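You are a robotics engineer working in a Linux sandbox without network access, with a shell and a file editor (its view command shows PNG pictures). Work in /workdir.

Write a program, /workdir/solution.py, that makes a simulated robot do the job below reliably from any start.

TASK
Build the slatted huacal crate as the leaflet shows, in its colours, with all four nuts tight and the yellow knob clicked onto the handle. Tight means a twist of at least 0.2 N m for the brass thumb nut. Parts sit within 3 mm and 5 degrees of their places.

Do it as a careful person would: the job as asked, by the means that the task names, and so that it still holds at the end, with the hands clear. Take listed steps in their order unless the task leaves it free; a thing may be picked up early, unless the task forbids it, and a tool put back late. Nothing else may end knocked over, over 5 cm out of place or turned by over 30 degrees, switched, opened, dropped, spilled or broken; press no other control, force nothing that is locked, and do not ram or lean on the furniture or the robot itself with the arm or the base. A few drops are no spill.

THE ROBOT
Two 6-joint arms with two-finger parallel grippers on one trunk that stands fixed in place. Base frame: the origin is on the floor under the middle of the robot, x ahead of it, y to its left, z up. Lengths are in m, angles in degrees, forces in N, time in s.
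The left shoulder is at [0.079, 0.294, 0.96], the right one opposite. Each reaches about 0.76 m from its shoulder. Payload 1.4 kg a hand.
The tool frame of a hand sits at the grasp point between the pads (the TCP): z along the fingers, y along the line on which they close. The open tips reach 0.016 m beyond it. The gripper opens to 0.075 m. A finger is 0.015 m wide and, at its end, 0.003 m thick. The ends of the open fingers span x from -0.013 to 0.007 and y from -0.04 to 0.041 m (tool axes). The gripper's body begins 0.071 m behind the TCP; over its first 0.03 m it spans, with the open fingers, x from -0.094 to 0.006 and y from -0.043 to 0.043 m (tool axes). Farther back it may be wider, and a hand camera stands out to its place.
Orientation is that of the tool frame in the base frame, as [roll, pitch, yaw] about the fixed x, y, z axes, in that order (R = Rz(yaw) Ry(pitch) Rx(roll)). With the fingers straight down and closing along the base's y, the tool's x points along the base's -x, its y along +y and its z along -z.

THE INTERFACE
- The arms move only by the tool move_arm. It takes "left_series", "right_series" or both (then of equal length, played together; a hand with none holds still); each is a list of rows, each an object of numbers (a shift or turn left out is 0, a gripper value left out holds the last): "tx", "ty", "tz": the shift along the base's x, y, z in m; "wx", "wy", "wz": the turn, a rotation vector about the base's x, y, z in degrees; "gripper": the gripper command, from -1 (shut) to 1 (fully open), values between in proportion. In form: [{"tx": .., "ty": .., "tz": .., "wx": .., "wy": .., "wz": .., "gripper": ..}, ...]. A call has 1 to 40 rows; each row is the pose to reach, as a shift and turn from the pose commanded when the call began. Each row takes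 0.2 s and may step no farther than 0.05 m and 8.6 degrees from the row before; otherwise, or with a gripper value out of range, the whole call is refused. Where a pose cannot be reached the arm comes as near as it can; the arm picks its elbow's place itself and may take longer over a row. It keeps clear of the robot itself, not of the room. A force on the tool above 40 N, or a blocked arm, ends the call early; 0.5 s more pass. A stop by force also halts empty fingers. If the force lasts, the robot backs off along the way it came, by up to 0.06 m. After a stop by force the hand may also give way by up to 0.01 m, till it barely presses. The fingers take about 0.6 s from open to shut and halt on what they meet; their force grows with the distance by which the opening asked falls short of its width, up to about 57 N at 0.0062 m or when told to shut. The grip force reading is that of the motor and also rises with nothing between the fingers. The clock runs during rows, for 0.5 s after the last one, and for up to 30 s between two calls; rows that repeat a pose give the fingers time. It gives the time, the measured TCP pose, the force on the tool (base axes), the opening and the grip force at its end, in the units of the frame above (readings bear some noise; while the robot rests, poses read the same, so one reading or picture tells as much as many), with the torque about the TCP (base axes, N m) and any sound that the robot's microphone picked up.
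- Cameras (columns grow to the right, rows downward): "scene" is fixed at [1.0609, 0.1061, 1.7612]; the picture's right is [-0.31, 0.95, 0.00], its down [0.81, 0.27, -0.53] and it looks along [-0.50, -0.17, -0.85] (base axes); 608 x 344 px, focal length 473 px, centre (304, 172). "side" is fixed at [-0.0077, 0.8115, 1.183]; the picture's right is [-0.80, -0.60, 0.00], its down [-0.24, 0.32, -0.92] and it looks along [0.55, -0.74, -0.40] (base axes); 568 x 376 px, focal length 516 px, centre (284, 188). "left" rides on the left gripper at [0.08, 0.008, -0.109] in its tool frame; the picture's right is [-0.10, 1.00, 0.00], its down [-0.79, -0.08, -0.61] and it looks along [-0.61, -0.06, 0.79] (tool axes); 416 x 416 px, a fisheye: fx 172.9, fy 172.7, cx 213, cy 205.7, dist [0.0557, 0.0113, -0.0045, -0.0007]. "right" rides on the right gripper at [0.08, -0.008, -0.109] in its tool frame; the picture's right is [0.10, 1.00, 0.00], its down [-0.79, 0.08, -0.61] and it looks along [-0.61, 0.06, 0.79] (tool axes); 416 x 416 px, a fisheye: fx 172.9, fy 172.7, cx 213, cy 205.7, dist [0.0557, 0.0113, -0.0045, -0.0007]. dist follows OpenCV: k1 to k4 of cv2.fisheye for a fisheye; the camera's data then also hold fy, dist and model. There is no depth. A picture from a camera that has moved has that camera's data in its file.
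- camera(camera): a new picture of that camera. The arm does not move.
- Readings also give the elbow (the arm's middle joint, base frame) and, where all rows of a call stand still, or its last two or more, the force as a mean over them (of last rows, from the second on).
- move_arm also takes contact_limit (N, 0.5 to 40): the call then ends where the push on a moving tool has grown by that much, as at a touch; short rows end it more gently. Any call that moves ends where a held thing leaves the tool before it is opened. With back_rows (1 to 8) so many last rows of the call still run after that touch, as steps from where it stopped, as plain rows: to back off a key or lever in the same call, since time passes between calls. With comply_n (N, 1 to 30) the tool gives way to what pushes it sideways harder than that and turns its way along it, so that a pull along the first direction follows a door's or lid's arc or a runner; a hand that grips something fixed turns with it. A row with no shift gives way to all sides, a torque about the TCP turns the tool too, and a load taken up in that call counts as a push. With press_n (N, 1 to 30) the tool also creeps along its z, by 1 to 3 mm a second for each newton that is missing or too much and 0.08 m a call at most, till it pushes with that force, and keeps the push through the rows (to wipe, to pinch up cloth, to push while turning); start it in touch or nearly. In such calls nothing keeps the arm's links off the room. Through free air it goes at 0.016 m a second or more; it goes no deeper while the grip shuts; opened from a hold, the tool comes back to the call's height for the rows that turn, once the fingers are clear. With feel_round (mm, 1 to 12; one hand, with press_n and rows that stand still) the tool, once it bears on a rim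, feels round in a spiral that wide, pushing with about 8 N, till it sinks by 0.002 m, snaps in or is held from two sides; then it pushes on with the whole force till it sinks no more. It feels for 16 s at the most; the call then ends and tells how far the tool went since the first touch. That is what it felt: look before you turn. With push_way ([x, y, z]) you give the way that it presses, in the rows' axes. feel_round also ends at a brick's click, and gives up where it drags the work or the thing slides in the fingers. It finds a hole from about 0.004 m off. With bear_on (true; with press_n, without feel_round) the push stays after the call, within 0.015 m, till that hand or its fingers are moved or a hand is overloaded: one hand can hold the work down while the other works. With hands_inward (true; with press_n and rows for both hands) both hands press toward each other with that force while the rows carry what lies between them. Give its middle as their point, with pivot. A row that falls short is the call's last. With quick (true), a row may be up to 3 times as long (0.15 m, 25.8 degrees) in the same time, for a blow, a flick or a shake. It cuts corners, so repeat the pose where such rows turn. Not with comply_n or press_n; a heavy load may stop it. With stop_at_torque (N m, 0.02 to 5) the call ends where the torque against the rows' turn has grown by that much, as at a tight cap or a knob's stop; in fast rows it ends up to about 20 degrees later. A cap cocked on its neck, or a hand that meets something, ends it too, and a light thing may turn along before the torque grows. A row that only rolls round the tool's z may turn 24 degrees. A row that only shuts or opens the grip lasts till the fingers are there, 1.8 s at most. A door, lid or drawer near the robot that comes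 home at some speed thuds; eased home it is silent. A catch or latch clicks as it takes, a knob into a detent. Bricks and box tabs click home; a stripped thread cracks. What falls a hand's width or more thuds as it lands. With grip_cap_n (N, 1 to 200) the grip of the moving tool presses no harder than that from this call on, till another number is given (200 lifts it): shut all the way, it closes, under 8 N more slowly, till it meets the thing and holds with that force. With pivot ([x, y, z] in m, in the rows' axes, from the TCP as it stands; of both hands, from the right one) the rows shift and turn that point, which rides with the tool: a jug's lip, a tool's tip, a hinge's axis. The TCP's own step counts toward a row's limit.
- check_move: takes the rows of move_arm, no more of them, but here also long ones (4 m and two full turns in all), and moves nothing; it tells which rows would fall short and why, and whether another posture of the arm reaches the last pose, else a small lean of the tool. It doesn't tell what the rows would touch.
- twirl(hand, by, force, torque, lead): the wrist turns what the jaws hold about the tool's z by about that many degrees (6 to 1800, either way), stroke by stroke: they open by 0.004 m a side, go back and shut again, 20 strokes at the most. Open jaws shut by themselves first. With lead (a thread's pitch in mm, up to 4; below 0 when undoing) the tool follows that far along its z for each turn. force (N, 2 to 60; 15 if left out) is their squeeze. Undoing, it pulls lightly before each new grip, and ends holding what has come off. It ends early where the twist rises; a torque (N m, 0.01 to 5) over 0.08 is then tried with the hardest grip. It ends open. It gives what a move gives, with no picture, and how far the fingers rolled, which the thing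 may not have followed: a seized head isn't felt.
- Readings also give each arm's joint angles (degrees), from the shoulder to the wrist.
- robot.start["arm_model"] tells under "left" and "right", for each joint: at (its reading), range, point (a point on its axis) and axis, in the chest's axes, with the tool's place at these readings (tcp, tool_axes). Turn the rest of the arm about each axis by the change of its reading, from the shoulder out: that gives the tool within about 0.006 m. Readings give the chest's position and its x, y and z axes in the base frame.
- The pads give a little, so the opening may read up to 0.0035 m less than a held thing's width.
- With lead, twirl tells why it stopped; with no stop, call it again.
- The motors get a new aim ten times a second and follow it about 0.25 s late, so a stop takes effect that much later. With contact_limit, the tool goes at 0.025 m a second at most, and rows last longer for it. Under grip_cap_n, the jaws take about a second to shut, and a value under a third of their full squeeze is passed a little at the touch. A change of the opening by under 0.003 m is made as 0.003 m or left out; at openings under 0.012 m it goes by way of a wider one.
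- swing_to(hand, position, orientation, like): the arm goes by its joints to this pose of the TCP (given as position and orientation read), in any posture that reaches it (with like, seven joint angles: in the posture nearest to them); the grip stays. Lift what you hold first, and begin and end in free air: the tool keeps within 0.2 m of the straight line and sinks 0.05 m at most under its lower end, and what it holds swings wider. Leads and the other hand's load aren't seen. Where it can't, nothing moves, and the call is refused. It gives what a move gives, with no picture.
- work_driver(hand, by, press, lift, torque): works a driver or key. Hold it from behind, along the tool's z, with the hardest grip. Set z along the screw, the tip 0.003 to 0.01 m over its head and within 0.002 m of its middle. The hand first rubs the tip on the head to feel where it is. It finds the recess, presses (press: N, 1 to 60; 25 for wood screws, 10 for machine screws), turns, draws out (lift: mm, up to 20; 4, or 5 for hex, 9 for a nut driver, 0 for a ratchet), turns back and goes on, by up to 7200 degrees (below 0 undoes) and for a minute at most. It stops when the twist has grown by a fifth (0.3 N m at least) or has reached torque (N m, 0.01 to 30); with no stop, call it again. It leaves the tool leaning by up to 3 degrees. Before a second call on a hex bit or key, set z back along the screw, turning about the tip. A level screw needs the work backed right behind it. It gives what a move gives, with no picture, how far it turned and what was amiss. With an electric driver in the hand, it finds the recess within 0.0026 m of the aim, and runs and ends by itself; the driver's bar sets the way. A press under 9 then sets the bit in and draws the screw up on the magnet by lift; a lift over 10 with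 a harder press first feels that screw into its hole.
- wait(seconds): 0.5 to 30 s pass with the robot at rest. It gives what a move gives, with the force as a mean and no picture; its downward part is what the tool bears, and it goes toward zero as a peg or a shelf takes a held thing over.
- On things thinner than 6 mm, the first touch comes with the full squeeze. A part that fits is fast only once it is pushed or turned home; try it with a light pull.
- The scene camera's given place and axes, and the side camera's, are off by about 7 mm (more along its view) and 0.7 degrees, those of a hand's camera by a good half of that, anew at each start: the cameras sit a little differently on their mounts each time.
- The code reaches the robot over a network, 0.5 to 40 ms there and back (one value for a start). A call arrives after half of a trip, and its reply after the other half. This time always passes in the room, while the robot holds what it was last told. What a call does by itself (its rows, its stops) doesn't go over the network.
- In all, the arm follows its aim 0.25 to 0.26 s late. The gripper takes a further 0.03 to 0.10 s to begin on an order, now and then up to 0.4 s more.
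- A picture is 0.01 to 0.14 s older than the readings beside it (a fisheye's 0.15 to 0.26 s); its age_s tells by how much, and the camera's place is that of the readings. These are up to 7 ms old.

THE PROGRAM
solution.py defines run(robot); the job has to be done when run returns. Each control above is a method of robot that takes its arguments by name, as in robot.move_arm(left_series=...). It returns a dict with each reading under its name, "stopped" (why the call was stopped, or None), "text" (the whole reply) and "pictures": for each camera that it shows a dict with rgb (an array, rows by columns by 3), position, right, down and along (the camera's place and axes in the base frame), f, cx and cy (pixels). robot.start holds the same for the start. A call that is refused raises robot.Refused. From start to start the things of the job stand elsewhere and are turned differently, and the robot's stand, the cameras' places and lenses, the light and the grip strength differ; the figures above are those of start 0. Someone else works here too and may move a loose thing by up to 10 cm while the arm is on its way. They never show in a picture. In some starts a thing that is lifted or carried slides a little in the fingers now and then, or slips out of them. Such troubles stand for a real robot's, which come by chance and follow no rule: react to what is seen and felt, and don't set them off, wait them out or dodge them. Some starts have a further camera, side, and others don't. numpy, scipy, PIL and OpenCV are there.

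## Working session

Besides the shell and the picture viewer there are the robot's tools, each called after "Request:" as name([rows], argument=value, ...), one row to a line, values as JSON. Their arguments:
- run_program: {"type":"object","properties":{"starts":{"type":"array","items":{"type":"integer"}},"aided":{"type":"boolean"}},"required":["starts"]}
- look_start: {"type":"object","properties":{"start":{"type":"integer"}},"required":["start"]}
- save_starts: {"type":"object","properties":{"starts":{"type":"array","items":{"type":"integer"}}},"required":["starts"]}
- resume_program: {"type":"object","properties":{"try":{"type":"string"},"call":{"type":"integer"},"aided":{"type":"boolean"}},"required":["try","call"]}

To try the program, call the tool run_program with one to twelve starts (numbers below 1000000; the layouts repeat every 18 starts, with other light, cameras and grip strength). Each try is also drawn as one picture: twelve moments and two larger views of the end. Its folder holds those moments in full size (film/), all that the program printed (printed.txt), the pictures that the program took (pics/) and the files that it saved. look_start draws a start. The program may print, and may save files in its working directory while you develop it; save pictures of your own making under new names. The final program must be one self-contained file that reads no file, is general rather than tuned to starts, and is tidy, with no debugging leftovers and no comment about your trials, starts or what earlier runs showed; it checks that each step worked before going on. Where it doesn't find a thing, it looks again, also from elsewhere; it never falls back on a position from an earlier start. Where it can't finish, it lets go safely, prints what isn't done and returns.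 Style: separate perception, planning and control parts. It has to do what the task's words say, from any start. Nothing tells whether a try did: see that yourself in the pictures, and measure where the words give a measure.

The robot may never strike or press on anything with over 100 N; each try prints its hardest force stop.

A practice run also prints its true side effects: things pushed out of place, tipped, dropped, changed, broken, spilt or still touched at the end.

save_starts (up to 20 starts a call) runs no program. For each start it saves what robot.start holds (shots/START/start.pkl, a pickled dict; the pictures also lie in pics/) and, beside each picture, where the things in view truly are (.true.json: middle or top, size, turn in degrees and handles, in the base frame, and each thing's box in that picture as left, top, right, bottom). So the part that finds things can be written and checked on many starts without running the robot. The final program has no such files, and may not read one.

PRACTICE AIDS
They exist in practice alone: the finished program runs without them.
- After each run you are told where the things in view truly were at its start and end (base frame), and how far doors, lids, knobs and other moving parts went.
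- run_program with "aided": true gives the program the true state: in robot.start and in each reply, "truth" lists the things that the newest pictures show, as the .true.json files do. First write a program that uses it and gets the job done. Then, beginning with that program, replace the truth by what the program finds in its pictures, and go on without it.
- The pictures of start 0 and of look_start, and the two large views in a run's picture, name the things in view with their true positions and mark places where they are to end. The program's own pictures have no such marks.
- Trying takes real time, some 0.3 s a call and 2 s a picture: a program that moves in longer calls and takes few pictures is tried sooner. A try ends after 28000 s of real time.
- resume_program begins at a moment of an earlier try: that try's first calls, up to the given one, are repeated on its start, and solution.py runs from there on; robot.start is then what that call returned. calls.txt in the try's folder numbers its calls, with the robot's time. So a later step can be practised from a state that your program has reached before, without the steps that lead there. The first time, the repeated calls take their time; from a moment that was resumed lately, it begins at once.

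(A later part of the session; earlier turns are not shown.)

```bash
cd /workdir; cat src/h_control.py src/i_skills.py src/j_job.py
```

```text
# --------------------------------------------------------------------------------------
# Control: one arm
# --------------------------------------------------------------------------------------

FULL_OPENING = 0.075


class Hand:
    """Moves the true tool along poses, making up for the soft joints, and keeps track of what it holds."""

    def __init__(self, robot, side):
        self.robot, self.side, self.model = robot, side, ArmModel(side)
        self.reading = robot.start
        self.aim = self._read_pose()
        self.lag = np.zeros(6)
        self.mount = camera_mount(View(robot.start['pictures'][side]), self.aim, self.opening)
        self.load = []

    def _read_pose(self):
        turn = Rotation.from_euler('xyz', self.reading[self.side + '_orientation'], degrees=True)
        return pose(self.reading[self.side + '_position'], turn.as_matrix())

    @property
    def joints(self):
        return self.model.chain.inverse(self._read_pose())

    @property
    def tool(self):
        return self.model.tool(self.joints)

    @property
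    def opening(self):
        return self.reading[self.side + '_grip_width']

    def view(self):
        view = View(self.robot.camera(camera=self.side)['pictures'][self.side])
        view.pose = self.tool @ self.mount
        hide_gripper(view, self.tool, self.opening)
        return view

    def take_reading(self, reading, aim=None):
        """Without an aim, the call has ended somewhere on its way and the arm rests there."""
        self.reading = reading
        self.aim = displaced(self._read_pose(), self.lag) if aim is None else aim
        self.carry(self.load)

    def carry(self, load):
        """The bodies that go with the tool, each with its pose in the tool's frame; the gripped one first."""
        self.load = load
        for body, hold in load:
            body.pose = self.tool @ hold

    @property
    def hold(self):
        return self.load[0][1]

    def correct(self, change):
        self.model.drift = change @ self.model.drift
        self.carry(self.load)

    def _send(self, aims, opening=None, **options):
        rows = []
        for aim in aims:
            step = difference(self.aim, aim)
            rows.append(dict(zip(('tx', 'ty', 'tz', 'wx', 'wy', 'wz'), np.r_[step[:3], np.degrees(step[3:])].tolist())))
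            if opening is not None:
                rows[-1]['gripper'] = float(np.clip(2 * opening / FULL_OPENING - 1, -1, 1))
        reading = self.robot.move_arm(**{self.side + '_series': rows}, **options)
        complete = not reading['stopped'] and 'as far as the arm can' not in reading['text']
        self.take_reading(reading, aims[-1] if complete else None)
        return complete

    def _nominal(self, T):
        q = self.model.joints(T)
        if np.isnan(q).any():
            raise Setback('a pose is out of reach')
        return self.model.chain.forward(q)

    def follow(self, poses, touching=False, **options):
        """One row for each pose. What a free move ends short by is added to the next ones."""
        aims = [self.aim]
        for T in poses:
            aims += list(line(aims[-1], displaced(self._nominal(T), self.lag), 0.048, math.radians(8.4)))
        for first in range(1, len(aims), 20):
            if not self._send(aims[first:first + 20], **options):
                return False
        if not touching:
            self.lag += 0.7 * difference(self._read_pose(), self._nominal(poses[-1]))
        return True

    def must_follow(self, poses, **options):
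        if not self.follow(poses, **options):
            raise Setback(f'the {self.side} arm was stopped: {self.reading["stopped"] or "out of reach"}')

    def move(self, T, pace=0.02, **options):
        self.must_follow([*line(self.tool, T, pace, 5 * pace), T], **options)

    def settle(self, T, tolerance=0.001, tries=4):
        for _ in range(tries):
            error = difference(self.tool, T)
            if norm(error[:3]) < tolerance and norm(error[3:]) < 8 * tolerance:
                return
            self.must_follow([T, T])

    def grip(self, opening, force=200):
        self._send([self.aim], opening, grip_cap_n=force)
        if opening == 0:
            self._send([self.aim] * 2)


# --------------------------------------------------------------------------------------
# Control: handling parts
# --------------------------------------------------------------------------------------

PARK = ((0.26, 0.44, 0.97), 25, 8)


def mirrored(hand, position, heading, lean):
    """A pose that is given for the left hand, for either hand."""
    sign = hand.model.sign
    return hand_pose(np.array(position) * (1, sign, 1), heading * sign, lean)


def has_moved(before, body):
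    step = difference(before, body.pose)
    return norm(step[:3]) > 0.012 or norm(step[3:]) > 0.12


class Worker:
    """Single moves with the hands, each guided and checked by the hand's camera."""

    def __init__(self, hands, scene):
        self.hands, self.scene = hands, scene
        self.away = []

    def room(self, hand):
        return Room(self.scene, [body for body, _ in hand.load])

    def travel(self, hand, goal, opening=None):
        for other in [h for h in self.away if h is not hand]:
            self.park(other)
        self.away = [hand]
        self.go(hand, goal, opening)

    def go(self, hand, goal, opening=None):
        corners = [hand.tool] + plan_route(hand, self.room(hand), goal, max(hand.opening, opening or 0))
        poses = []
        for A, B in zip(corners, corners[1:]):
            if np.abs(A - B).max() > 1e-6:
                poses += [*hand.model.swing(A, B, 0.03 if hand.load else 0.04), B]
        hand.must_follow(poses or [goal], opening=opening)

    def park(self, hand):
        self.go(hand, mirrored(hand, *PARK))
        self.away = [h for h in self.away if h is not hand]

    def watch(self, hand, body):
        """Look, and give up the step if the body isn't where it was planned for."""
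        before = body.pose.copy()
        view = self.scene.look(hand, body)
        if body not in self.scene.bodies or has_moved(before, body):
            raise Setback(f'the {body.kind} part is not where it was')
        return view

    def close_in(self, hand, body, grasp, opening):
        """Bring the fingers to a tool pose that is given in the body's frame."""
        self.travel(hand, backed(body.pose @ grasp, HOVER), opening)
        self.watch(hand, body)
        hand.move(backed(body.pose @ grasp, 0.02))
        hand.settle(backed(body.pose @ grasp, 0.02), 0.002, 1)
        self.watch(hand, body)
        hand.settle(backed(body.pose @ grasp, 0.018), 0.0012, 3)
        hand.move(backed(body.pose @ grasp, 0.002), 0.007)
        hand.settle(body.pose @ grasp, 0.0012, 2)

    def withdraw(self, hand, distance=HOVER):
        hand.move(backed(hand.tool, distance), 0.015)

    def pick(self, hand, body, grasp):
        T, width = GRASPS[body.kind].poses[grasp], GRASPS[body.kind].widths[grasp]
        load = [body] + [b for b in self.scene.of_kind('rod') if body.kind == 'rest' and lies_on(b, body)]
        wide = Room(self.scene, load).fits_hand(np.array([backed(body.pose @ T, d) for d in (0, 0.015, 0.03)]), width + PLAY_WIDE).all()
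        log('pick', hand.side, body.kind, body.position.round(3), 'grasp', apply(T, PAD)[0].round(3), np.degrees(np.arccos(-T[2, 2])).round(), wide, 't', hand.reading['time_s'])  # dev
        self.close_in(hand, body, T, width + (PLAY_WIDE if wide else PLAY_NARROW))
        log('    at', (own_step(body.pose @ T, hand.tool)[:3] * 1e3).round(1))  # dev
        hand.grip(0)
        log('    width', hand.opening, width)  # dev
        if not -0.006 < hand.opening - width < 0.003:
            hand.grip(width + PLAY_WIDE)
            self.withdraw(hand)
            self.scene.look(hand, body)
            raise Setback(f'the grasp on the {body.kind} part failed')
        hold = inv(hand.tool) @ body.pose
        hold = pose(hold[:3, 3] * (1, 0, 1), T[:3, :3].T @ (rot_z(math.atan2(-T[0, 1], T[1, 1])) if body.kind in ROUND else np.eye(3)))
        hand.carry([(b, hold @ inv(body.pose) @ b.pose) for b in load])
        hand.move(shifted(hand.tool, 0.016 * UP), 0.006)
        self.withdraw(hand, 0.03)

    def let_go(self, hand, play=PLAY_NARROW):
        hand.carry([])
        hand.grip(hand.opening + play + 0.002)

    def put(self, hand, goal):
        body = hand.load[0][0]
        log('put', hand.side, body.kind, goal[:3, 3].round(3), np.degrees(yaw_of(goal)).round())  # dev
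        self.travel(hand, backed(goal @ inv(hand.hold), HOVER))
        self.scene.look(hand)
        T = goal @ inv(hand.hold)
        hand.move(shifted(T, 0.012 * UP), 0.012)
        hand.settle(shifted(T, 0.006 * UP), 0.002, 2)
        hand.move(shifted(T, -0.002 * UP), 0.003, touching=True)
        self.let_go(hand)
        for carried in [body] + [b for b in self.scene.loose if b is not body and lies_on(b, body)]:
            carried.pose = pose(np.r_[carried.position[:2], goal[2, 3]], rot_z(yaw_of(carried.pose)))
        self.withdraw(hand)
        self.watch(hand, body)

    def pull_floor(self, hand, T, shift, outcome):
        crate = self.scene.crate
        log('pull', hand.side, T[:3, 3].round(3), shift, 'from', state_of(crate.pose), 'to', outcome, 't', hand.reading['time_s'])  # dev
        self.close_in(hand, crate, inv(crate.pose) @ T, 0.032)
        hand.grip(0, 15)
        if hand.opening > 0.002:
            hand.move(shifted(hand.tool, shift), 0.012)
            crate.pose = pose_of(outcome)
        hand.grip(0.032)
        self.withdraw(hand, 0.06)
        self.scene.look(hand, crate)
        log('    now', state_of(crate.pose))  # dev

    def drag(self, hand, body, T, shift, outcome):
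        """Pull a slat over the table with the shut fingertips pressed into one of its holes."""
        log('drag', hand.side, body.kind, T[:3, 3].round(3), shift, 'from', state_of(body.pose), 'to', outcome, 't', hand.reading['time_s'])  # dev
        self.close_in(hand, body, inv(body.pose) @ T, 0.0)
        pressed = shifted(hand.tool, -0.012 * UP)
        hand.must_follow([*line(hand.tool, pressed, 0.004, 1), *line(pressed, shifted(pressed, shift), 0.01, 1)], touching=True)
        body.pose = pose_of(outcome)
        hand.move(shifted(hand.tool, HOVER * UP), 0.015)
        self.scene.look(hand, body)
        log('    now', state_of(body.pose))  # dev

    # ---- slats onto the posts ----

    def hole_offsets(self, body, place):
        """Where the slat's holes are, at its underside, from where they belong (in the base's axes)."""
        holes = np.array([centre * (1, 1, 0) for centre, axis, _ in body.shape.holes if axis[2]])
        return apply(body.pose, holes) - apply(self.scene.crate.pose @ place, holes)

    def tool_for(self, hand, place, lift):
        """The tool's pose that holds its load this high above a place on the crate."""
        return shifted(self.scene.crate.pose @ place, lift * UP) @ inv(hand.hold)

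    def line_up(self, hand, place, lift):
        """Bring the load's holes over their posts at this height."""
        for _ in range(5):
            offsets = self.hole_offsets(hand.load[0][0], place) - lift * UP
            log('    over', (offsets * 1e3).round(1).ravel())  # dev
            if norm(offsets[:, :2], axis=1).max() < 0.0008 and np.abs(offsets[:, 2]).max() < 0.004:
                return
            T = self.tool_for(hand, place, lift + 0.004 * (norm(offsets, axis=1).max() > 0.01))
            hand.must_follow([T, T])
            hand.settle(T, 0.0008, 2)
            self.watch(hand, self.scene.crate)

    def pass_rim(self, hand, place, rim, wobbles):
        """Lower the load past the posts' ends or shoulders, wobbling it by each of these sizes till it goes."""
        for wobble in wobbles:
            T = self.tool_for(hand, place, rim)
            way = wobbling(T, wobble) if wobble else line(hand.tool, T, 0.002, 1)
            hand.must_follow([*way, *[shifted(T, -depth * UP) for depth in (0.005, 0.009, 0.013, 0.013)]], touching=True)
            heights = self.hole_offsets(hand.load[0][0], place)[:, 2] - rim
            log('    down', wobble * 1e3, (heights * 1e3).round(1), np.round(hand.reading[hand.side + '_force']))  # dev
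            if heights.max() < -0.006:
                return
            hand.move(shifted(hand.tool, (0.006 - heights.min()) * UP), 0.006)
            self.watch(hand, self.scene.crate)
            self.line_up(hand, place, rim + 0.004)
        raise Setback('a slat would not go on the posts')

    def thread(self, hand, place):
        """Set the held slat on two posts and lead it down to its place."""
        crate, body = self.scene.crate, hand.load[0][0]
        top = POST_TOP - place[2, 3]
        log('thread', hand.side, body.kind, place[:3, 3], 't', hand.reading['time_s'])  # dev
        self.travel(hand, self.tool_for(hand, place, top + 0.022))
        self.watch(hand, crate)
        self.line_up(hand, place, top + 0.004)
        self.pass_rim(hand, place, top, (0, 0, 0.005, 0, 0.005, 0.006))
        self.pass_rim(hand, place, top - THREAD, (0.004, 0.005, 0.004, 0.005, 0.006))
        drop, _ = lowest_release(hand.model, self.room(hand), crate.pose @ place, inv(hand.hold), hand.opening + 0.002)
        hand.move(self.tool_for(hand, place, drop - 0.002), 0.008, touching=True, contact_limit=15)
        log('    led', drop, (self.hole_offsets(body, place) * 1e3).round(1).ravel())  # dev
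        self.let_go(hand)
        hand.move(shifted(hand.tool, (top + 0.012 - drop) * UP), 0.02)
        self.scene.loose.remove(body)
        crate.add(body.kind, place)
        self.scene.look(hand, crate)


def wobbling(T, size):
    """Poses that sink through a pose while they cross over it to and fro and twist a little."""
    return [displaced(T, np.r_[size * math.sin(k * math.pi / 3) * rot_z(0.19 * k)[:, 0] + (0.003 - 0.00022 * k) * UP,
                               0, 0, 4.4 * size * math.sin(0.72 * k)]) for k in range(1, 37)]


def lies_on(rod, rest):
    if (rod.kind, rest.kind) != ('rod', 'rest'):
        return False
    offset = apply(inv(rest.pose), rod.position)
    return abs(offset[0]) < 0.05 and abs(offset[1]) < 0.008


# --------------------------------------------------------------------------------------
# The job
# --------------------------------------------------------------------------------------

SURVEY = (((0.33, 0.45, 0.95), 75, 10), ((0.52, 0.50, 0.93), 15, 35), ((0.55, 0.27, 0.93), 10, 35),
          ((0.48, 0.08, 0.95), -25, 28), ((0.32, 0.08, 0.95), -85, 10), ((0.36, 0.28, 0.93), -50, 5), PARK)


def take_shots(hands, poses):
    shots = []
    for hand in hands:
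        for spec in poses:
            T = mirrored(hand, *spec)
            hand.follow([*hand.model.swing(hand.tool, T, 0.04), T], opening=0)
            shots.append(Shot(hand))
    return shots


def survey(hands):
    """Look over the table from above; calibrate both arms and map the parts."""
    shots = take_shots(hands, SURVEY)
    rough = [(shot, slats) for shot in shots for slats in [rough_slats(shot.view)] if slats]
    Calibration(hands, [shot for shot, _ in rough]).by_edges([slats for _, slats in rough], (7, 6, 4, 3, 2, 1.5))
    calibration = Calibration(hands, shots)
    for shot, T in zip(shots, calibration.cameras(calibration.errors)):
        shot.view.pose = T
        shot.found = find(shot.view, KIT)
    for gate in (0, 0.02, 0.01):
        calibration.by_pairs(gate)
    bodies = [body.may_slide(0.01, 0.05) for body in merge_findings(shots)]
    calibration.by_edges([[b for b in bodies if norm(b.position - shot.view.pose[:3, 3]) < 0.5] for shot in shots], (6, 4, 3, 2, 1.5))
    return Scene(bodies, *table_maps([shot.view for shot in shots], bodies))


def area_of(states, outline, margin):
    area = np.zeros(MAP_SIZE, np.uint8)
    for points in placed(np.asarray(states), outline):
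        cv2.fillConvexPoly(area, cv2.convexHull(np.column_stack(cells(points)[::-1]).astype(np.int32)), 1)
    return cv2.dilate(area, disc(margin)) > 0


class Job:
    """Decides on the next step from what is known to be done."""

    def __init__(self, hands, scene):
        self.hands, self.scene, self.worker = hands, scene, Worker(hands, scene)
        near_edge = MAP_CORNER[0] + MAP_CELL * scene.table[:, cells((0, 0))[1]].argmax()
        self.station = np.array([max(0.37, near_edge + 0.08), 0.0, math.pi / 2])

    def usual_takers(self, body):
        grasps, change = GRASPS[body.kind], np.eye(4)
        if body.kind == 'rest':
            grasps, change = GRASPS['rod'], inv(body.pose) @ self.scene.of_kind('rod')[0].pose
        return [(hand, change @ grasps.poses[g], grasps.widths[g]) for hand in self.hands for g in np.argsort(grasps.costs)[:4]]

    def shift(self, body, wanted, reserved, ledges=()):
        """Move a part to a better spot; False if there is no way to."""
        relay = plan_relay(self.scene, self.hands, body, wanted, reserved, ledges)
        if relay:
            hand, grasp, spot = relay
            self.worker.pick(hand, body, grasp)
            self.worker.put(hand, spot)
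            return True
        drag = plan_finger_drag(self.scene, self.hands, body) if body.kind in LAYERS else None
        if drag:
            self.worker.drag(drag[0], body, *drag[1:])
        return bool(drag)

    def bring_floor(self):
        """Clear one part out of the floor's way, or pull the floor nearer to its station. False once it is there."""
        scene, state = self.scene, state_of(self.scene.crate.pose)
        pull, passed = None, [state]
        if station_miss(state, self.station) > 1:
            for strokes in plan_floor_strokes(scene, self.hands, self.station)[:40]:
                pull = plan_post_pull(scene, self.hands, *strokes[0])
                if pull:
                    passed = np.vstack([states for _, _, states in strokes])
                    break
            else:
                raise Setback('the floor is out of reach')
        around = area_of([self.station], DECK_OUTLINE, 0.02)
        in_the_way = around | area_of(passed, DECK_OUTLINE, 0.003)
        reserved = area_of(np.vstack([passed, np.linspace(state, self.station, 8)]), DECK_OUTLINE, 0.045)
        blockers = [b for b in scene.loose if in_the_way[cells(apply(b.pose, b.shape.edges[:, :3]))].any()]
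        blockers = [next((rest for rest in scene.of_kind('rest') if lies_on(b, rest)), b) for b in blockers]
        for body in sorted(dict.fromkeys(blockers), key=lambda b: (b.kind != 'rest', b.position[0])):
            if self.shift(body, self.usual_takers(body), reserved):
                return True
            log('  cannot shift', body.kind)  # dev
        if pull:
            self.worker.pull_floor(*pull, np.r_[strokes[0][1], 0], strokes[0][2][-1])
        return bool(pull)

    def fetch(self, kind, options, ledges=()):
        """Pick up a part for the cheapest of the options (cost, hand, grasp, place) and return hand and place.

        Where none can be had so, bring one nearer and return None."""
        scene, grasps = self.scene, GRASPS[kind]
        bodies = scene.of_kind(kind)
        if not bodies or not options:
            raise Setback(f'there is no {kind} part to be had')
        costs = {(hand, body): pick_costs(hand, scene, body) for hand in self.hands for body in bodies}
        _, body, (_, hand, grasp, place) = min(((o[0] + costs[o[1], b][o[2]], b, o) for o in options for b in bodies), key=lambda c: c[0])
        if np.isfinite(costs[hand, body][grasp]):
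            self.worker.pick(hand, body, grasp)
            return hand, place
        best = sorted(options, key=lambda o: o[0] + grasps.costs[o[2]])
        wanted = [(h, grasps.poses[g], grasps.widths[g]) for hand in self.hands for _, h, g, _ in [o for o in best if o[1] is hand][:6]]
        reserved = area_of([state_of(scene.crate.pose)], DECK_OUTLINE, 0.02)
        for body in sorted(bodies, key=lambda b: min(hand.model.distance(b.position) for hand in self.hands)):
            if self.shift(body, wanted, reserved, ledges):
                return None
        raise Setback(f'no {kind} part is within reach')

    def add_slat(self, kind, places):
        crate, grasps, room = self.scene.crate, GRASPS[kind], Room(self.scene)
        options = [(lowest_release(hand.model, room, crate.pose @ place, grasps.poses[g], grasps.widths[g])[1], hand, g, place)
                   for hand in self.hands for place in places for g in np.flatnonzero(grasps.costs < 0.8)]
        taken = self.fetch(kind, [option for option in options if np.isfinite(option[0])])
        if taken:
            self.worker.thread(*taken)

    def step(self):
        """Do the next thing that the job needs. False when nothing is left."""
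        crate = self.scene.crate
        if not crate.parts and self.bring_floor():
            return True
        for layer, kind in enumerate(LAYERS):
            places = crate.free(slat_places(layer))
            if places:
                self.add_slat(kind, places + [T @ HALF_TURN for T in places])
                return True
        return False
```

```bash
cd /workdir; cat exp/base.py exp/run.py exp/e6.py exp/e8.py; cat tmp/dev.py tmp/calls.py tmp/pics.py
```

```text
import pickle, time, os
np.set_printoptions(precision=4, suppress=True, linewidth=170)
class Rec:
    """development recorder"""
    def __init__(self, robot):
        self._r=robot; self.start=robot.start; self.Refused=robot.Refused; self.n=0
        self.f=open('log.pkl','wb'); self._put('start',{},robot.start)
    def _put(self,name,kw,r):
        r=dict(r); r['pictures']={c:dict({k:v for k,v in p.items() if k!='rgb'},png=cv2.imencode('.png',p['rgb'])[1]) for c,p in r.get('pictures',{}).items()}
        pickle.dump((self.n,name,kw,r),self.f); self.f.flush()
    def __getattr__(self,name):
        fn=getattr(self._r,name)
        def call(**kw):
            r=fn(**kw); self.n+=1; self._put(name,kw,r); return r
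        return call

_logf=open('dev.txt','w')
def log(*a): print(*a,file=_logf); _logf.flush()

import traceback, glob
def dump_state(job, robot):
    sc = job.scene; B = sc.bodies
    d = dict(hands=[dict(errors=h.model.errors, drift=h.model.drift, lag=h.lag, mount=h.mount, aim=h.aim, reading={k: v for k, v in h.reading.items() if k != 'pictures'},
                         load=[(B.index(b), T) for b, T in h.load]) for h in job.hands],
             bodies=[(b.kind, b.pose) for b in B], parts=sc.crate.parts, table=np.packbits(sc.table), clutter=np.packbits(sc.clutter),
             away=[h.side for h in job.worker.away],
             extra={k: v for k, v in vars(job).items() if k not in ('hands', 'scene', 'worker')})
    pickle.dump(d, open('state_%d.pkl' % robot.n, 'wb'))
def load_state(robot, path):
    d = pickle.load(open(path, 'rb')); hands = []
    un = lambda a: np.unpackbits(a).reshape(MAP_SIZE) > 0
    sc = Scene([Body(k, T) for k, T in d['bodies']], un(d['table']), un(d['clutter']))
    for k, T in d['parts']: sc.crate.add(k, T)
    for side, s in zip(('left', 'right'), d['hands']):
        h = Hand.__new__(Hand); h.robot, h.side, h.model = robot, side, ArmModel(side)
        h.model.set_errors(s['errors']); h.model.drift = s['drift']; h.lag, h.mount, h.aim, h.reading = s['lag'], s['mount'], s['aim'], s['reading']
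        h.load = [(sc.bodies[i], T) for i, T in s['load']]; hands.append(h)
    job = Job(hands, sc); job.worker.away = [h for h in hands if h.side in d['away']]
    vars(job).update(d['extra'])
    return job
def resumed(robot):
    if not RESUME or robot.start['time_s'] < 1: return None
    s = os.path.basename(os.getcwd()).split('_start')[-1].split('_')[0]
    for run_, n in RESUME:
        if run_.split('_start')[-1].split('_')[0] == s or len(RESUME) == 1:
            robot.n = n
            return load_state(robot, '/workdir/runs/%s/state_%d.pkl' % (run_, n))
def run(robot):
    robot = Rec(robot)
    job = resumed(robot)
    if job is None:
        hands = [Hand(robot, s) for s in ('left', 'right')]
        job = Job(hands, survey(hands))
        log('missing', job.scene.missing(), 'station', job.station)
    bad = 0
    for k in range(STEPS):
        dump_state(job, robot); log('== step', k, 'call', robot.n, 'cpu', round(time.process_time()))
        try:
            if not job.step(): break
        except Setback as e:
            log('SETBACK', e); print('setback', robot.n, e); bad += 1
            if bad > MAXBAD or any(h.load for h in job.hands): break
        except Exception:
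            log(traceback.format_exc()); print(traceback.format_exc()[-600:]); break
    dump_state(job, robot); log('== end call', robot.n)
    print('parts', len(job.scene.crate.parts), 'calls', robot.n)
RESUME=[]; STEPS=40; MAXBAD=4
def run(robot):
    global RESUME
    RESUME=[('011_start9',729)]
    robot=Rec(robot); job=resumed(robot); sc=job.scene; W=job.worker; left,right=job.hands; crate=sc.crate
    h=left
    g=GRASPS['nut']; vertical=np.flatnonzero(g.costs==0)
    c,body,k=min(((pick_costs(h,sc,b)[k],b,k) for b in sc.of_kind('nut') for k in vertical),key=lambda o:o[0])
    log('nut cost',c); W.pick(h,body,k); log(h.hold)
    P=apply(crate.pose,POSTS); post=max(range(4),key=lambda i:P[i,0]+P[i,1])
    def place_for(heading):
        R=(hand_pose((0,0,0),heading,0)@h.hold)[:3,:3]
        return pose(POSTS[post]+UP*(POST_TOP-THREAD),rot_z(yaw_of(R)-yaw_of(crate.pose)))
    place=place_for(70)
    W.travel(h,W.tool_for(h,place,THREAD+.022)); W.watch(h,crate); W.line_up(h,place,THREAD+.004)
    def st(tag):
        r=h.reading; log(tag,robot.n,'tcp',((apply(inv(crate.pose),h.tool[:3,3])-POSTS[post])*1e3).round(1),'head %.0f'%math.degrees(yaw_of(h.tool@HALF_TURN)),'F',r['left_force'],'T',r['left_torque'],'w %.1f'%(h.opening*1e3),r['stopped'],[l for l in r['text'].split('\n') if not l.startswith(('right','chest','left_','time'))],r['time_s'])
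    for d in (0,-.003,-.006):
        h.move(W.tool_for(h,place,THREAD+d),.002,touching=True); st('d')
    h.must_follow(wobbling(W.tool_for(h,place,THREAD-.002),.003),touching=True); st('wob')
    sc.look(h,crate)
    h.must_follow([W.tool_for(h,place_for(a),THREAD-.006) for a in range(62,-120,-8)],touching=True); st('turn')
    sc.look(h,crate)
    h.move(shifted(h.tool,.008*UP),.002,touching=True); st('pull')
    robot.camera(camera='left')
    if h.reading['left_force'][2]>-1.5: return
    h.move(shifted(h.tool,-.002*UP),.002,touching=True)
    h.carry([]); sc.loose.remove(body); h.grip(.036); z=(apply(inv(crate.pose),h.tool[:3,3]))[2]
    at=lambda a,z: hand_pose(apply(crate.pose,POSTS[post]+z*UP),a,0)
    h.must_follow([at(a,z) for a in range(-112,30,8)]); h.settle(at(24,z)); sc.look(h,crate); st('back'); dump_state(job,robot); log('state',robot.n)
    for by,lead in ((40,None),(100,None),(360,1.25),(1080,1.25),(1800,1.25)):
        kw=dict(lead=lead) if lead else {}
        r=robot.twirl(hand='left',by=by,force=15,**kw); h.take_reading(r); st('twirl%d'%by)
        sc.look(h,crate); log(state_of(crate.pose))
    W.withdraw(h,.02); robot.camera(camera='left'); robot.camera(camera='scene')
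import pickle, glob, json, sys, time, os
os.environ.setdefault('OPENBLAS_NUM_THREADS','1')
for f in sorted(glob.glob('/workdir/src/[a-z]_*.py')): exec(compile(open(f).read(),f,'exec'))
sys.path.insert(0,'/workdir/tmp'); from mont import mont
np.set_printoptions(precision=3,suppress=True,linewidth=170)
def load(run):
    out=[]; f=open(f'/workdir/runs/{run}/log.pkl','rb')
    while True:
        try: out.append(pickle.load(f))
        except EOFError: break
    files=sorted(glob.glob(f'/workdir/runs/{run}/pics/*.png')); cams={}
    for p in files: cams.setdefault(p.split('_')[-1][:-4],[]).append(p)
    last=None
    for e in out:
        n,name,kw,r=e[:4]
        if 'left_position' in r: last=r
        r['last']=last
        for c,p in r.get('pictures',{}).items():
            if 'png' in p: p['rgb']=cv2.imdecode(p['png'],1)
            else: p['file']=cams[c].pop(0); p['rgb']=cv2.imread(p['file'])[...,::-1]
    return out
def rp(r,side): return pose(r[side+'_position'],Rotation.from_euler('xyz',r[side+'_orientation'],degrees=True).as_matrix())
def truth_bodies(s):
    th={}
    for f in glob.glob(f'/workdir/shots/{s%18}/pics/*.true.json'):
        for t in json.load(open(f))['things']: th[(t['name'],tuple(t['centre']))]=t
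    out=[]
    for t in th.values():
        k={'huacal':'floor','wooden':'rod'}.get(t['name'].split()[0],t['name'].split()[0]); yaw=t['yaw']-(90 if k=='rod' else 0)
        out.append(Body(k,pose([*t['centre'][:2],TABLE_Z],rot_z(np.radians(yaw)))))
    return out
def draw(view,E,s=3,box=None):
    im=cv2.resize(np.clip(view.rgb[...,::-1],0,255).astype(np.uint8),None,fx=s,fy=s,interpolation=cv2.INTER_CUBIC)
    if E is not None and len(E.owner):
        uv=view.pixels(E.points()); m=np.abs(E.equations()[0]) if hasattr(E,'found') else np.zeros(len(uv))
        for i,p in enumerate(uv):
            ok=(E.found[i] and m[i]<1) if hasattr(E,'found') else True
            cv2.circle(im,tuple(np.rint(((p+.5)*s-.5)*4).astype(int)),4,(255,0,255) if ok else (0,255,255),-1,cv2.LINE_AA,2)
    if box is not None: im=im[int(box[1]*s):int(box[3]*s),int(box[0]*s):int(box[2]*s)]
    return im
def crude_mask(v):
    dark=(v.rgb.max(2)<75)&(np.ptp(v.rgb,axis=2)<22); dark[:172]=0; dark[:, :90]=0; dark[:,345:]=0
    dark=cv2.morphologyEx(dark.astype(np.uint8),cv2.MORPH_OPEN,np.ones((3,3))); dark[272:,90:345]=1
    v.usable[cv2.dilate(dark,np.ones((5,5)))>0]=0
def log(*a): print(*a)
class _R:
    n=0; start={'time_s':0}
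def state(run,n):
    exec(open('/workdir/exp/run.py').read().split('def run(')[0],globals())
    return load_state(_R(),f'/workdir/runs/{run}/state_{n}.pkl')
def view_at(L,n,hand):
    e=[e for e in L if e[0]==n][0]; hand.reading=e[3]['last']
    v=View(e[3]['pictures'][hand.side]); v.pose=hand.tool@hand.mount; hide_gripper(v,hand.tool,hand.opening); return v
def wire(im,v,body,s,box,col):
    p,_,_=edge_points(body,v.pose[:3,3])
    for u in v.pixels(apply(body.pose,p)): cv2.circle(im,tuple(np.rint(((u-box[:2]+.5)*s-.5)*4).astype(int)),5,col,-1,cv2.LINE_AA,2)
exec(open('/workdir/tmp/dev.py').read())
run,a,b=sys.argv[1],int(sys.argv[2]),int(sys.argv[3])
L=load(run); M={s:ArmModel(s) for s in ('left','right')}
for n,name,kw,r in L:
    if not a<=n<=b or name=='camera' or name=='start': continue
    side='left' if 'left_series' in kw or kw.get('hand')=='left' else 'right'
    rows=kw.get(side+'_series',[{}]); l=rows[-1]
    T=rp(r,side); q=np.degrees(M[side].chain.inverse(T))
    print(n,side[0],len(rows),'cmd',np.array([l.get(k,0)*1e3 for k in('tx','ty','tz')]).round(1),np.array([l.get(k,0) for k in('wx','wy','wz')]).round(1),'pos',(T[:3,3]*1e3).round(1),'q',q.round(1),'F',np.round(r[side+'_force'],0),'w %.1f'%(r[side+'_grip_width']*1e3),'t %.1f'%r['time_s'],r['stopped'] or '', r['text'].split('time_s')[0][:int(sys.argv[4])] if len(sys.argv)>4 else '')
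exec(open('/workdir/tmp/dev.py').read())
run=sys.argv[1]; s=float(sys.argv[2]); cols=int(sys.argv[3]); box=[int(x) for x in sys.argv[4].split(',')] if ',' in sys.argv[4] else None
want=[int(x) for x in sys.argv[5:]]; ims=[]
f=open(f'/workdir/runs/{run}/log.pkl','rb')
while True:
    try: n,name,kw,r=pickle.load(f)
    except EOFError: break
    if n in want and r['pictures']:
        im=cv2.imdecode(list(r['pictures'].values())[0]['png'],1)[...,::-1]
        if box: im=im[box[1]:box[3],box[0]:box[2]]
        im=np.ascontiguousarray(cv2.resize(im,None,fx=s,fy=s,interpolation=cv2.INTER_CUBIC)); cv2.putText(im,str(n),(3,14),0,.5,(0,255,255),1); ims.append(im)
mont(ims,'/workdir/tmp/a.png',cols,1)
```

```bash
cd /workdir; cat runs/014_start9/dev.txt | cut -c1-420 | tail -40; ls runs/014_start9 runs/014_start9/film; ls start0 start0/pics
```

```text
    look 746 [ 0.   2.2 -2.8] 0.42 *flo448/795
      load 14/14 14/14 [-0.4  0.   0. ] [-0. -0.  0.]
    over [-3.5  2.9 25.2]
    look 750 [-0.  -0.1  0.2] 0.11 *flo452/763
      load 11/13 11/13 [0.3 0.1 0. ] [0. 0. 0.]
    over [0.7 0.9 3.8]
    look 754 [ 0.   0.1 -0. ] 0.06 *flo447/755
      load 13/13 13/13 [0.  0.1 0. ] [-0.  0.  0.]
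    over [ 0.1  1.1 -1.1]
    look 758 [-0.1 -0.1  0.1] 0.05 *flo436/755
      load 12/13 12/13 [0.  0.1 0. ] [-0. -0.  0.]
    over [-0.2  0.5 -1.1]
d 759 tcp [ -0.3   0.1 146.6] head 68 F [1.2, 0.0, 1.4] T [-0.02, 0.02, 0.0] w 25.7 None ["left joints allow a turn about the tool's z of: [220.0, -20.0]"] 957.4
d 760 tcp [ -0.3   0.  146.5] head 68 F [1.2, -0.1, 3.8] T [0.01, -0.01, 0.0] w 25.7 None ["left joints allow a turn about the tool's z of: [220.0, -20.0]"] 958.7
d 761 tcp [ -0.3  -0.1 146.2] head 68 F [1.5, -0.8, 1.7] T [0.06, 0.05, 0.02] w 25.7 None ["left joints allow a turn about the tool's z of: [220.0, -20.0]"] 960.4
wob 763 tcp [ -1.5   0.1 141.4] head 68 F [1.5, 0.1, -0.1] T [0.04, 0.07, -0.02] w 25.7 None ["left joints allow a turn about the tool's z of: [220.0, -20.0]"] 968.7
    look 764 [ 0.   0.1 -0.2] 0.16 *flo420/765
      load 9/12 9/12 [ 0.3 -0.1 -0. ] [-0. -0. -0.]
turn 766 tcp [  0.3  -0.7 140.8] head -114 F [2.5, -2.2, 3.1] T [0.09, 0.28, 0.07] w 25.7 None ["left joints allow a turn about the tool's z of: [40.0, -200.0]"] 974.5
    look 767 [ 0.3 -0.6  0.4] 0.39 *flo180/445
      load 7/12 7/12 [-0.1  0.  -0. ] [0. 0. 0.]
pull 768 tcp [  2.6   0.8 140.8] head -114 F [-1.1, 1.8, -5.3] T [0.04, -0.12, 0.02] w 25.7 None ["left joints allow a turn about the tool's z of: [40.0, -200.0]"] 976.5
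    look 777 [ 0.  -0.4 -0.4] 0.2 *flo482/935
back 777 tcp [ -2.3   1.  141.1] head 24 F [-1.4, 0.6, 0.1] T [-0.01, -0.03, 0.03] w 35.5 None ["left joints allow a turn about the tool's z of: [170.0, -60.0]"] 986.6
state 777
twirl40 778 tcp [ -1.4   1.2 141.1] head -15 F [0.5, 0.7, -0.5] T [0.01, 0.01, 0.01] w 41.0 None ['fingers rolled: 40.0', 'strokes: 1'] 992.5
    look 779 [ 0.3  0.3 -0.5] 0.14 *flo513/999
[ 0.3721 -0.011   1.4889]
twirl100 780 tcp [  0.5   0.4 141.2] head -116 F [-0.1, -0.4, -0.1] T [-0.01, 0.01, 0.01] w 41.0 None ['fingers rolled: 100.0', 'strokes: 2'] 1001.0
    look 781 [ 0.2 -0.6  0.6] 0.13 *flo200/503
[ 0.3707 -0.0109  1.4838]
twirl360 782 tcp [ -8.4   2.8 139.3] head -91 F [-0.2, 1.2, 0.0] T [0.0, 0.01, 0.01] w 0.0 the grip shut on nothing ['fingers rolled: 17.0', 'strokes: 2', 'stopped: the grip shut on nothing'] 1071.2
    look 783 [ 0.1  0.2 -0.1] 0.42 *flo103/583
[ 0.3699 -0.0102  1.462 ]
twirl1080 784 tcp [ -8.5   4.1 140.1] head -91 F [-0.4, -0.4, -1.0] T [0.0, -0.02, 0.04] w 0.0 the jaws are shut, and hold nothing ['fingers rolled: 0.0', 'strokes: 0', 'stopped: the jaws are shut, and hold nothing'] 1073.3
    look 785 [-0.1 -0.9  1.4] 0.58 *flo171/582
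[ 0.3705 -0.0089  1.5027]
twirl1800 786 tcp [-13.5   0.6 139.1] head -91 F [-0.9, -0.4, -0.3] T [0.02, -0.02, -0.01] w 0.0 the jaws are shut, and hold nothing ['fingers rolled: 0.0', 'strokes: 0', 'stopped: the jaws are shut, and hold nothing'] 1075.5
    look 787 [ 0.3 -0.2  0. ] 0.31 *flo206/596
[ 0.3687 -0.0093  1.5231]
runs/014_start9:
calls.txt
dev.txt
film
film.png
log.pkl
pics
printed.txt
solution.py
state_777.pkl

runs/014_start9/film:
00_923s.png
01_923s.png
02_973s.png
03_973s.png
04_973s.png
05_1071s.png
06_1071s.png
07_1077s.png
08_1077s.png
09_1077s.png
10_1077s.png
11_1077s.png
start0:
pics

start0/pics:
000_left.json
000_left.png
000_right.json
000_right.png
000_scene.json
000_scene.png
000_side.json
000_side.png
```

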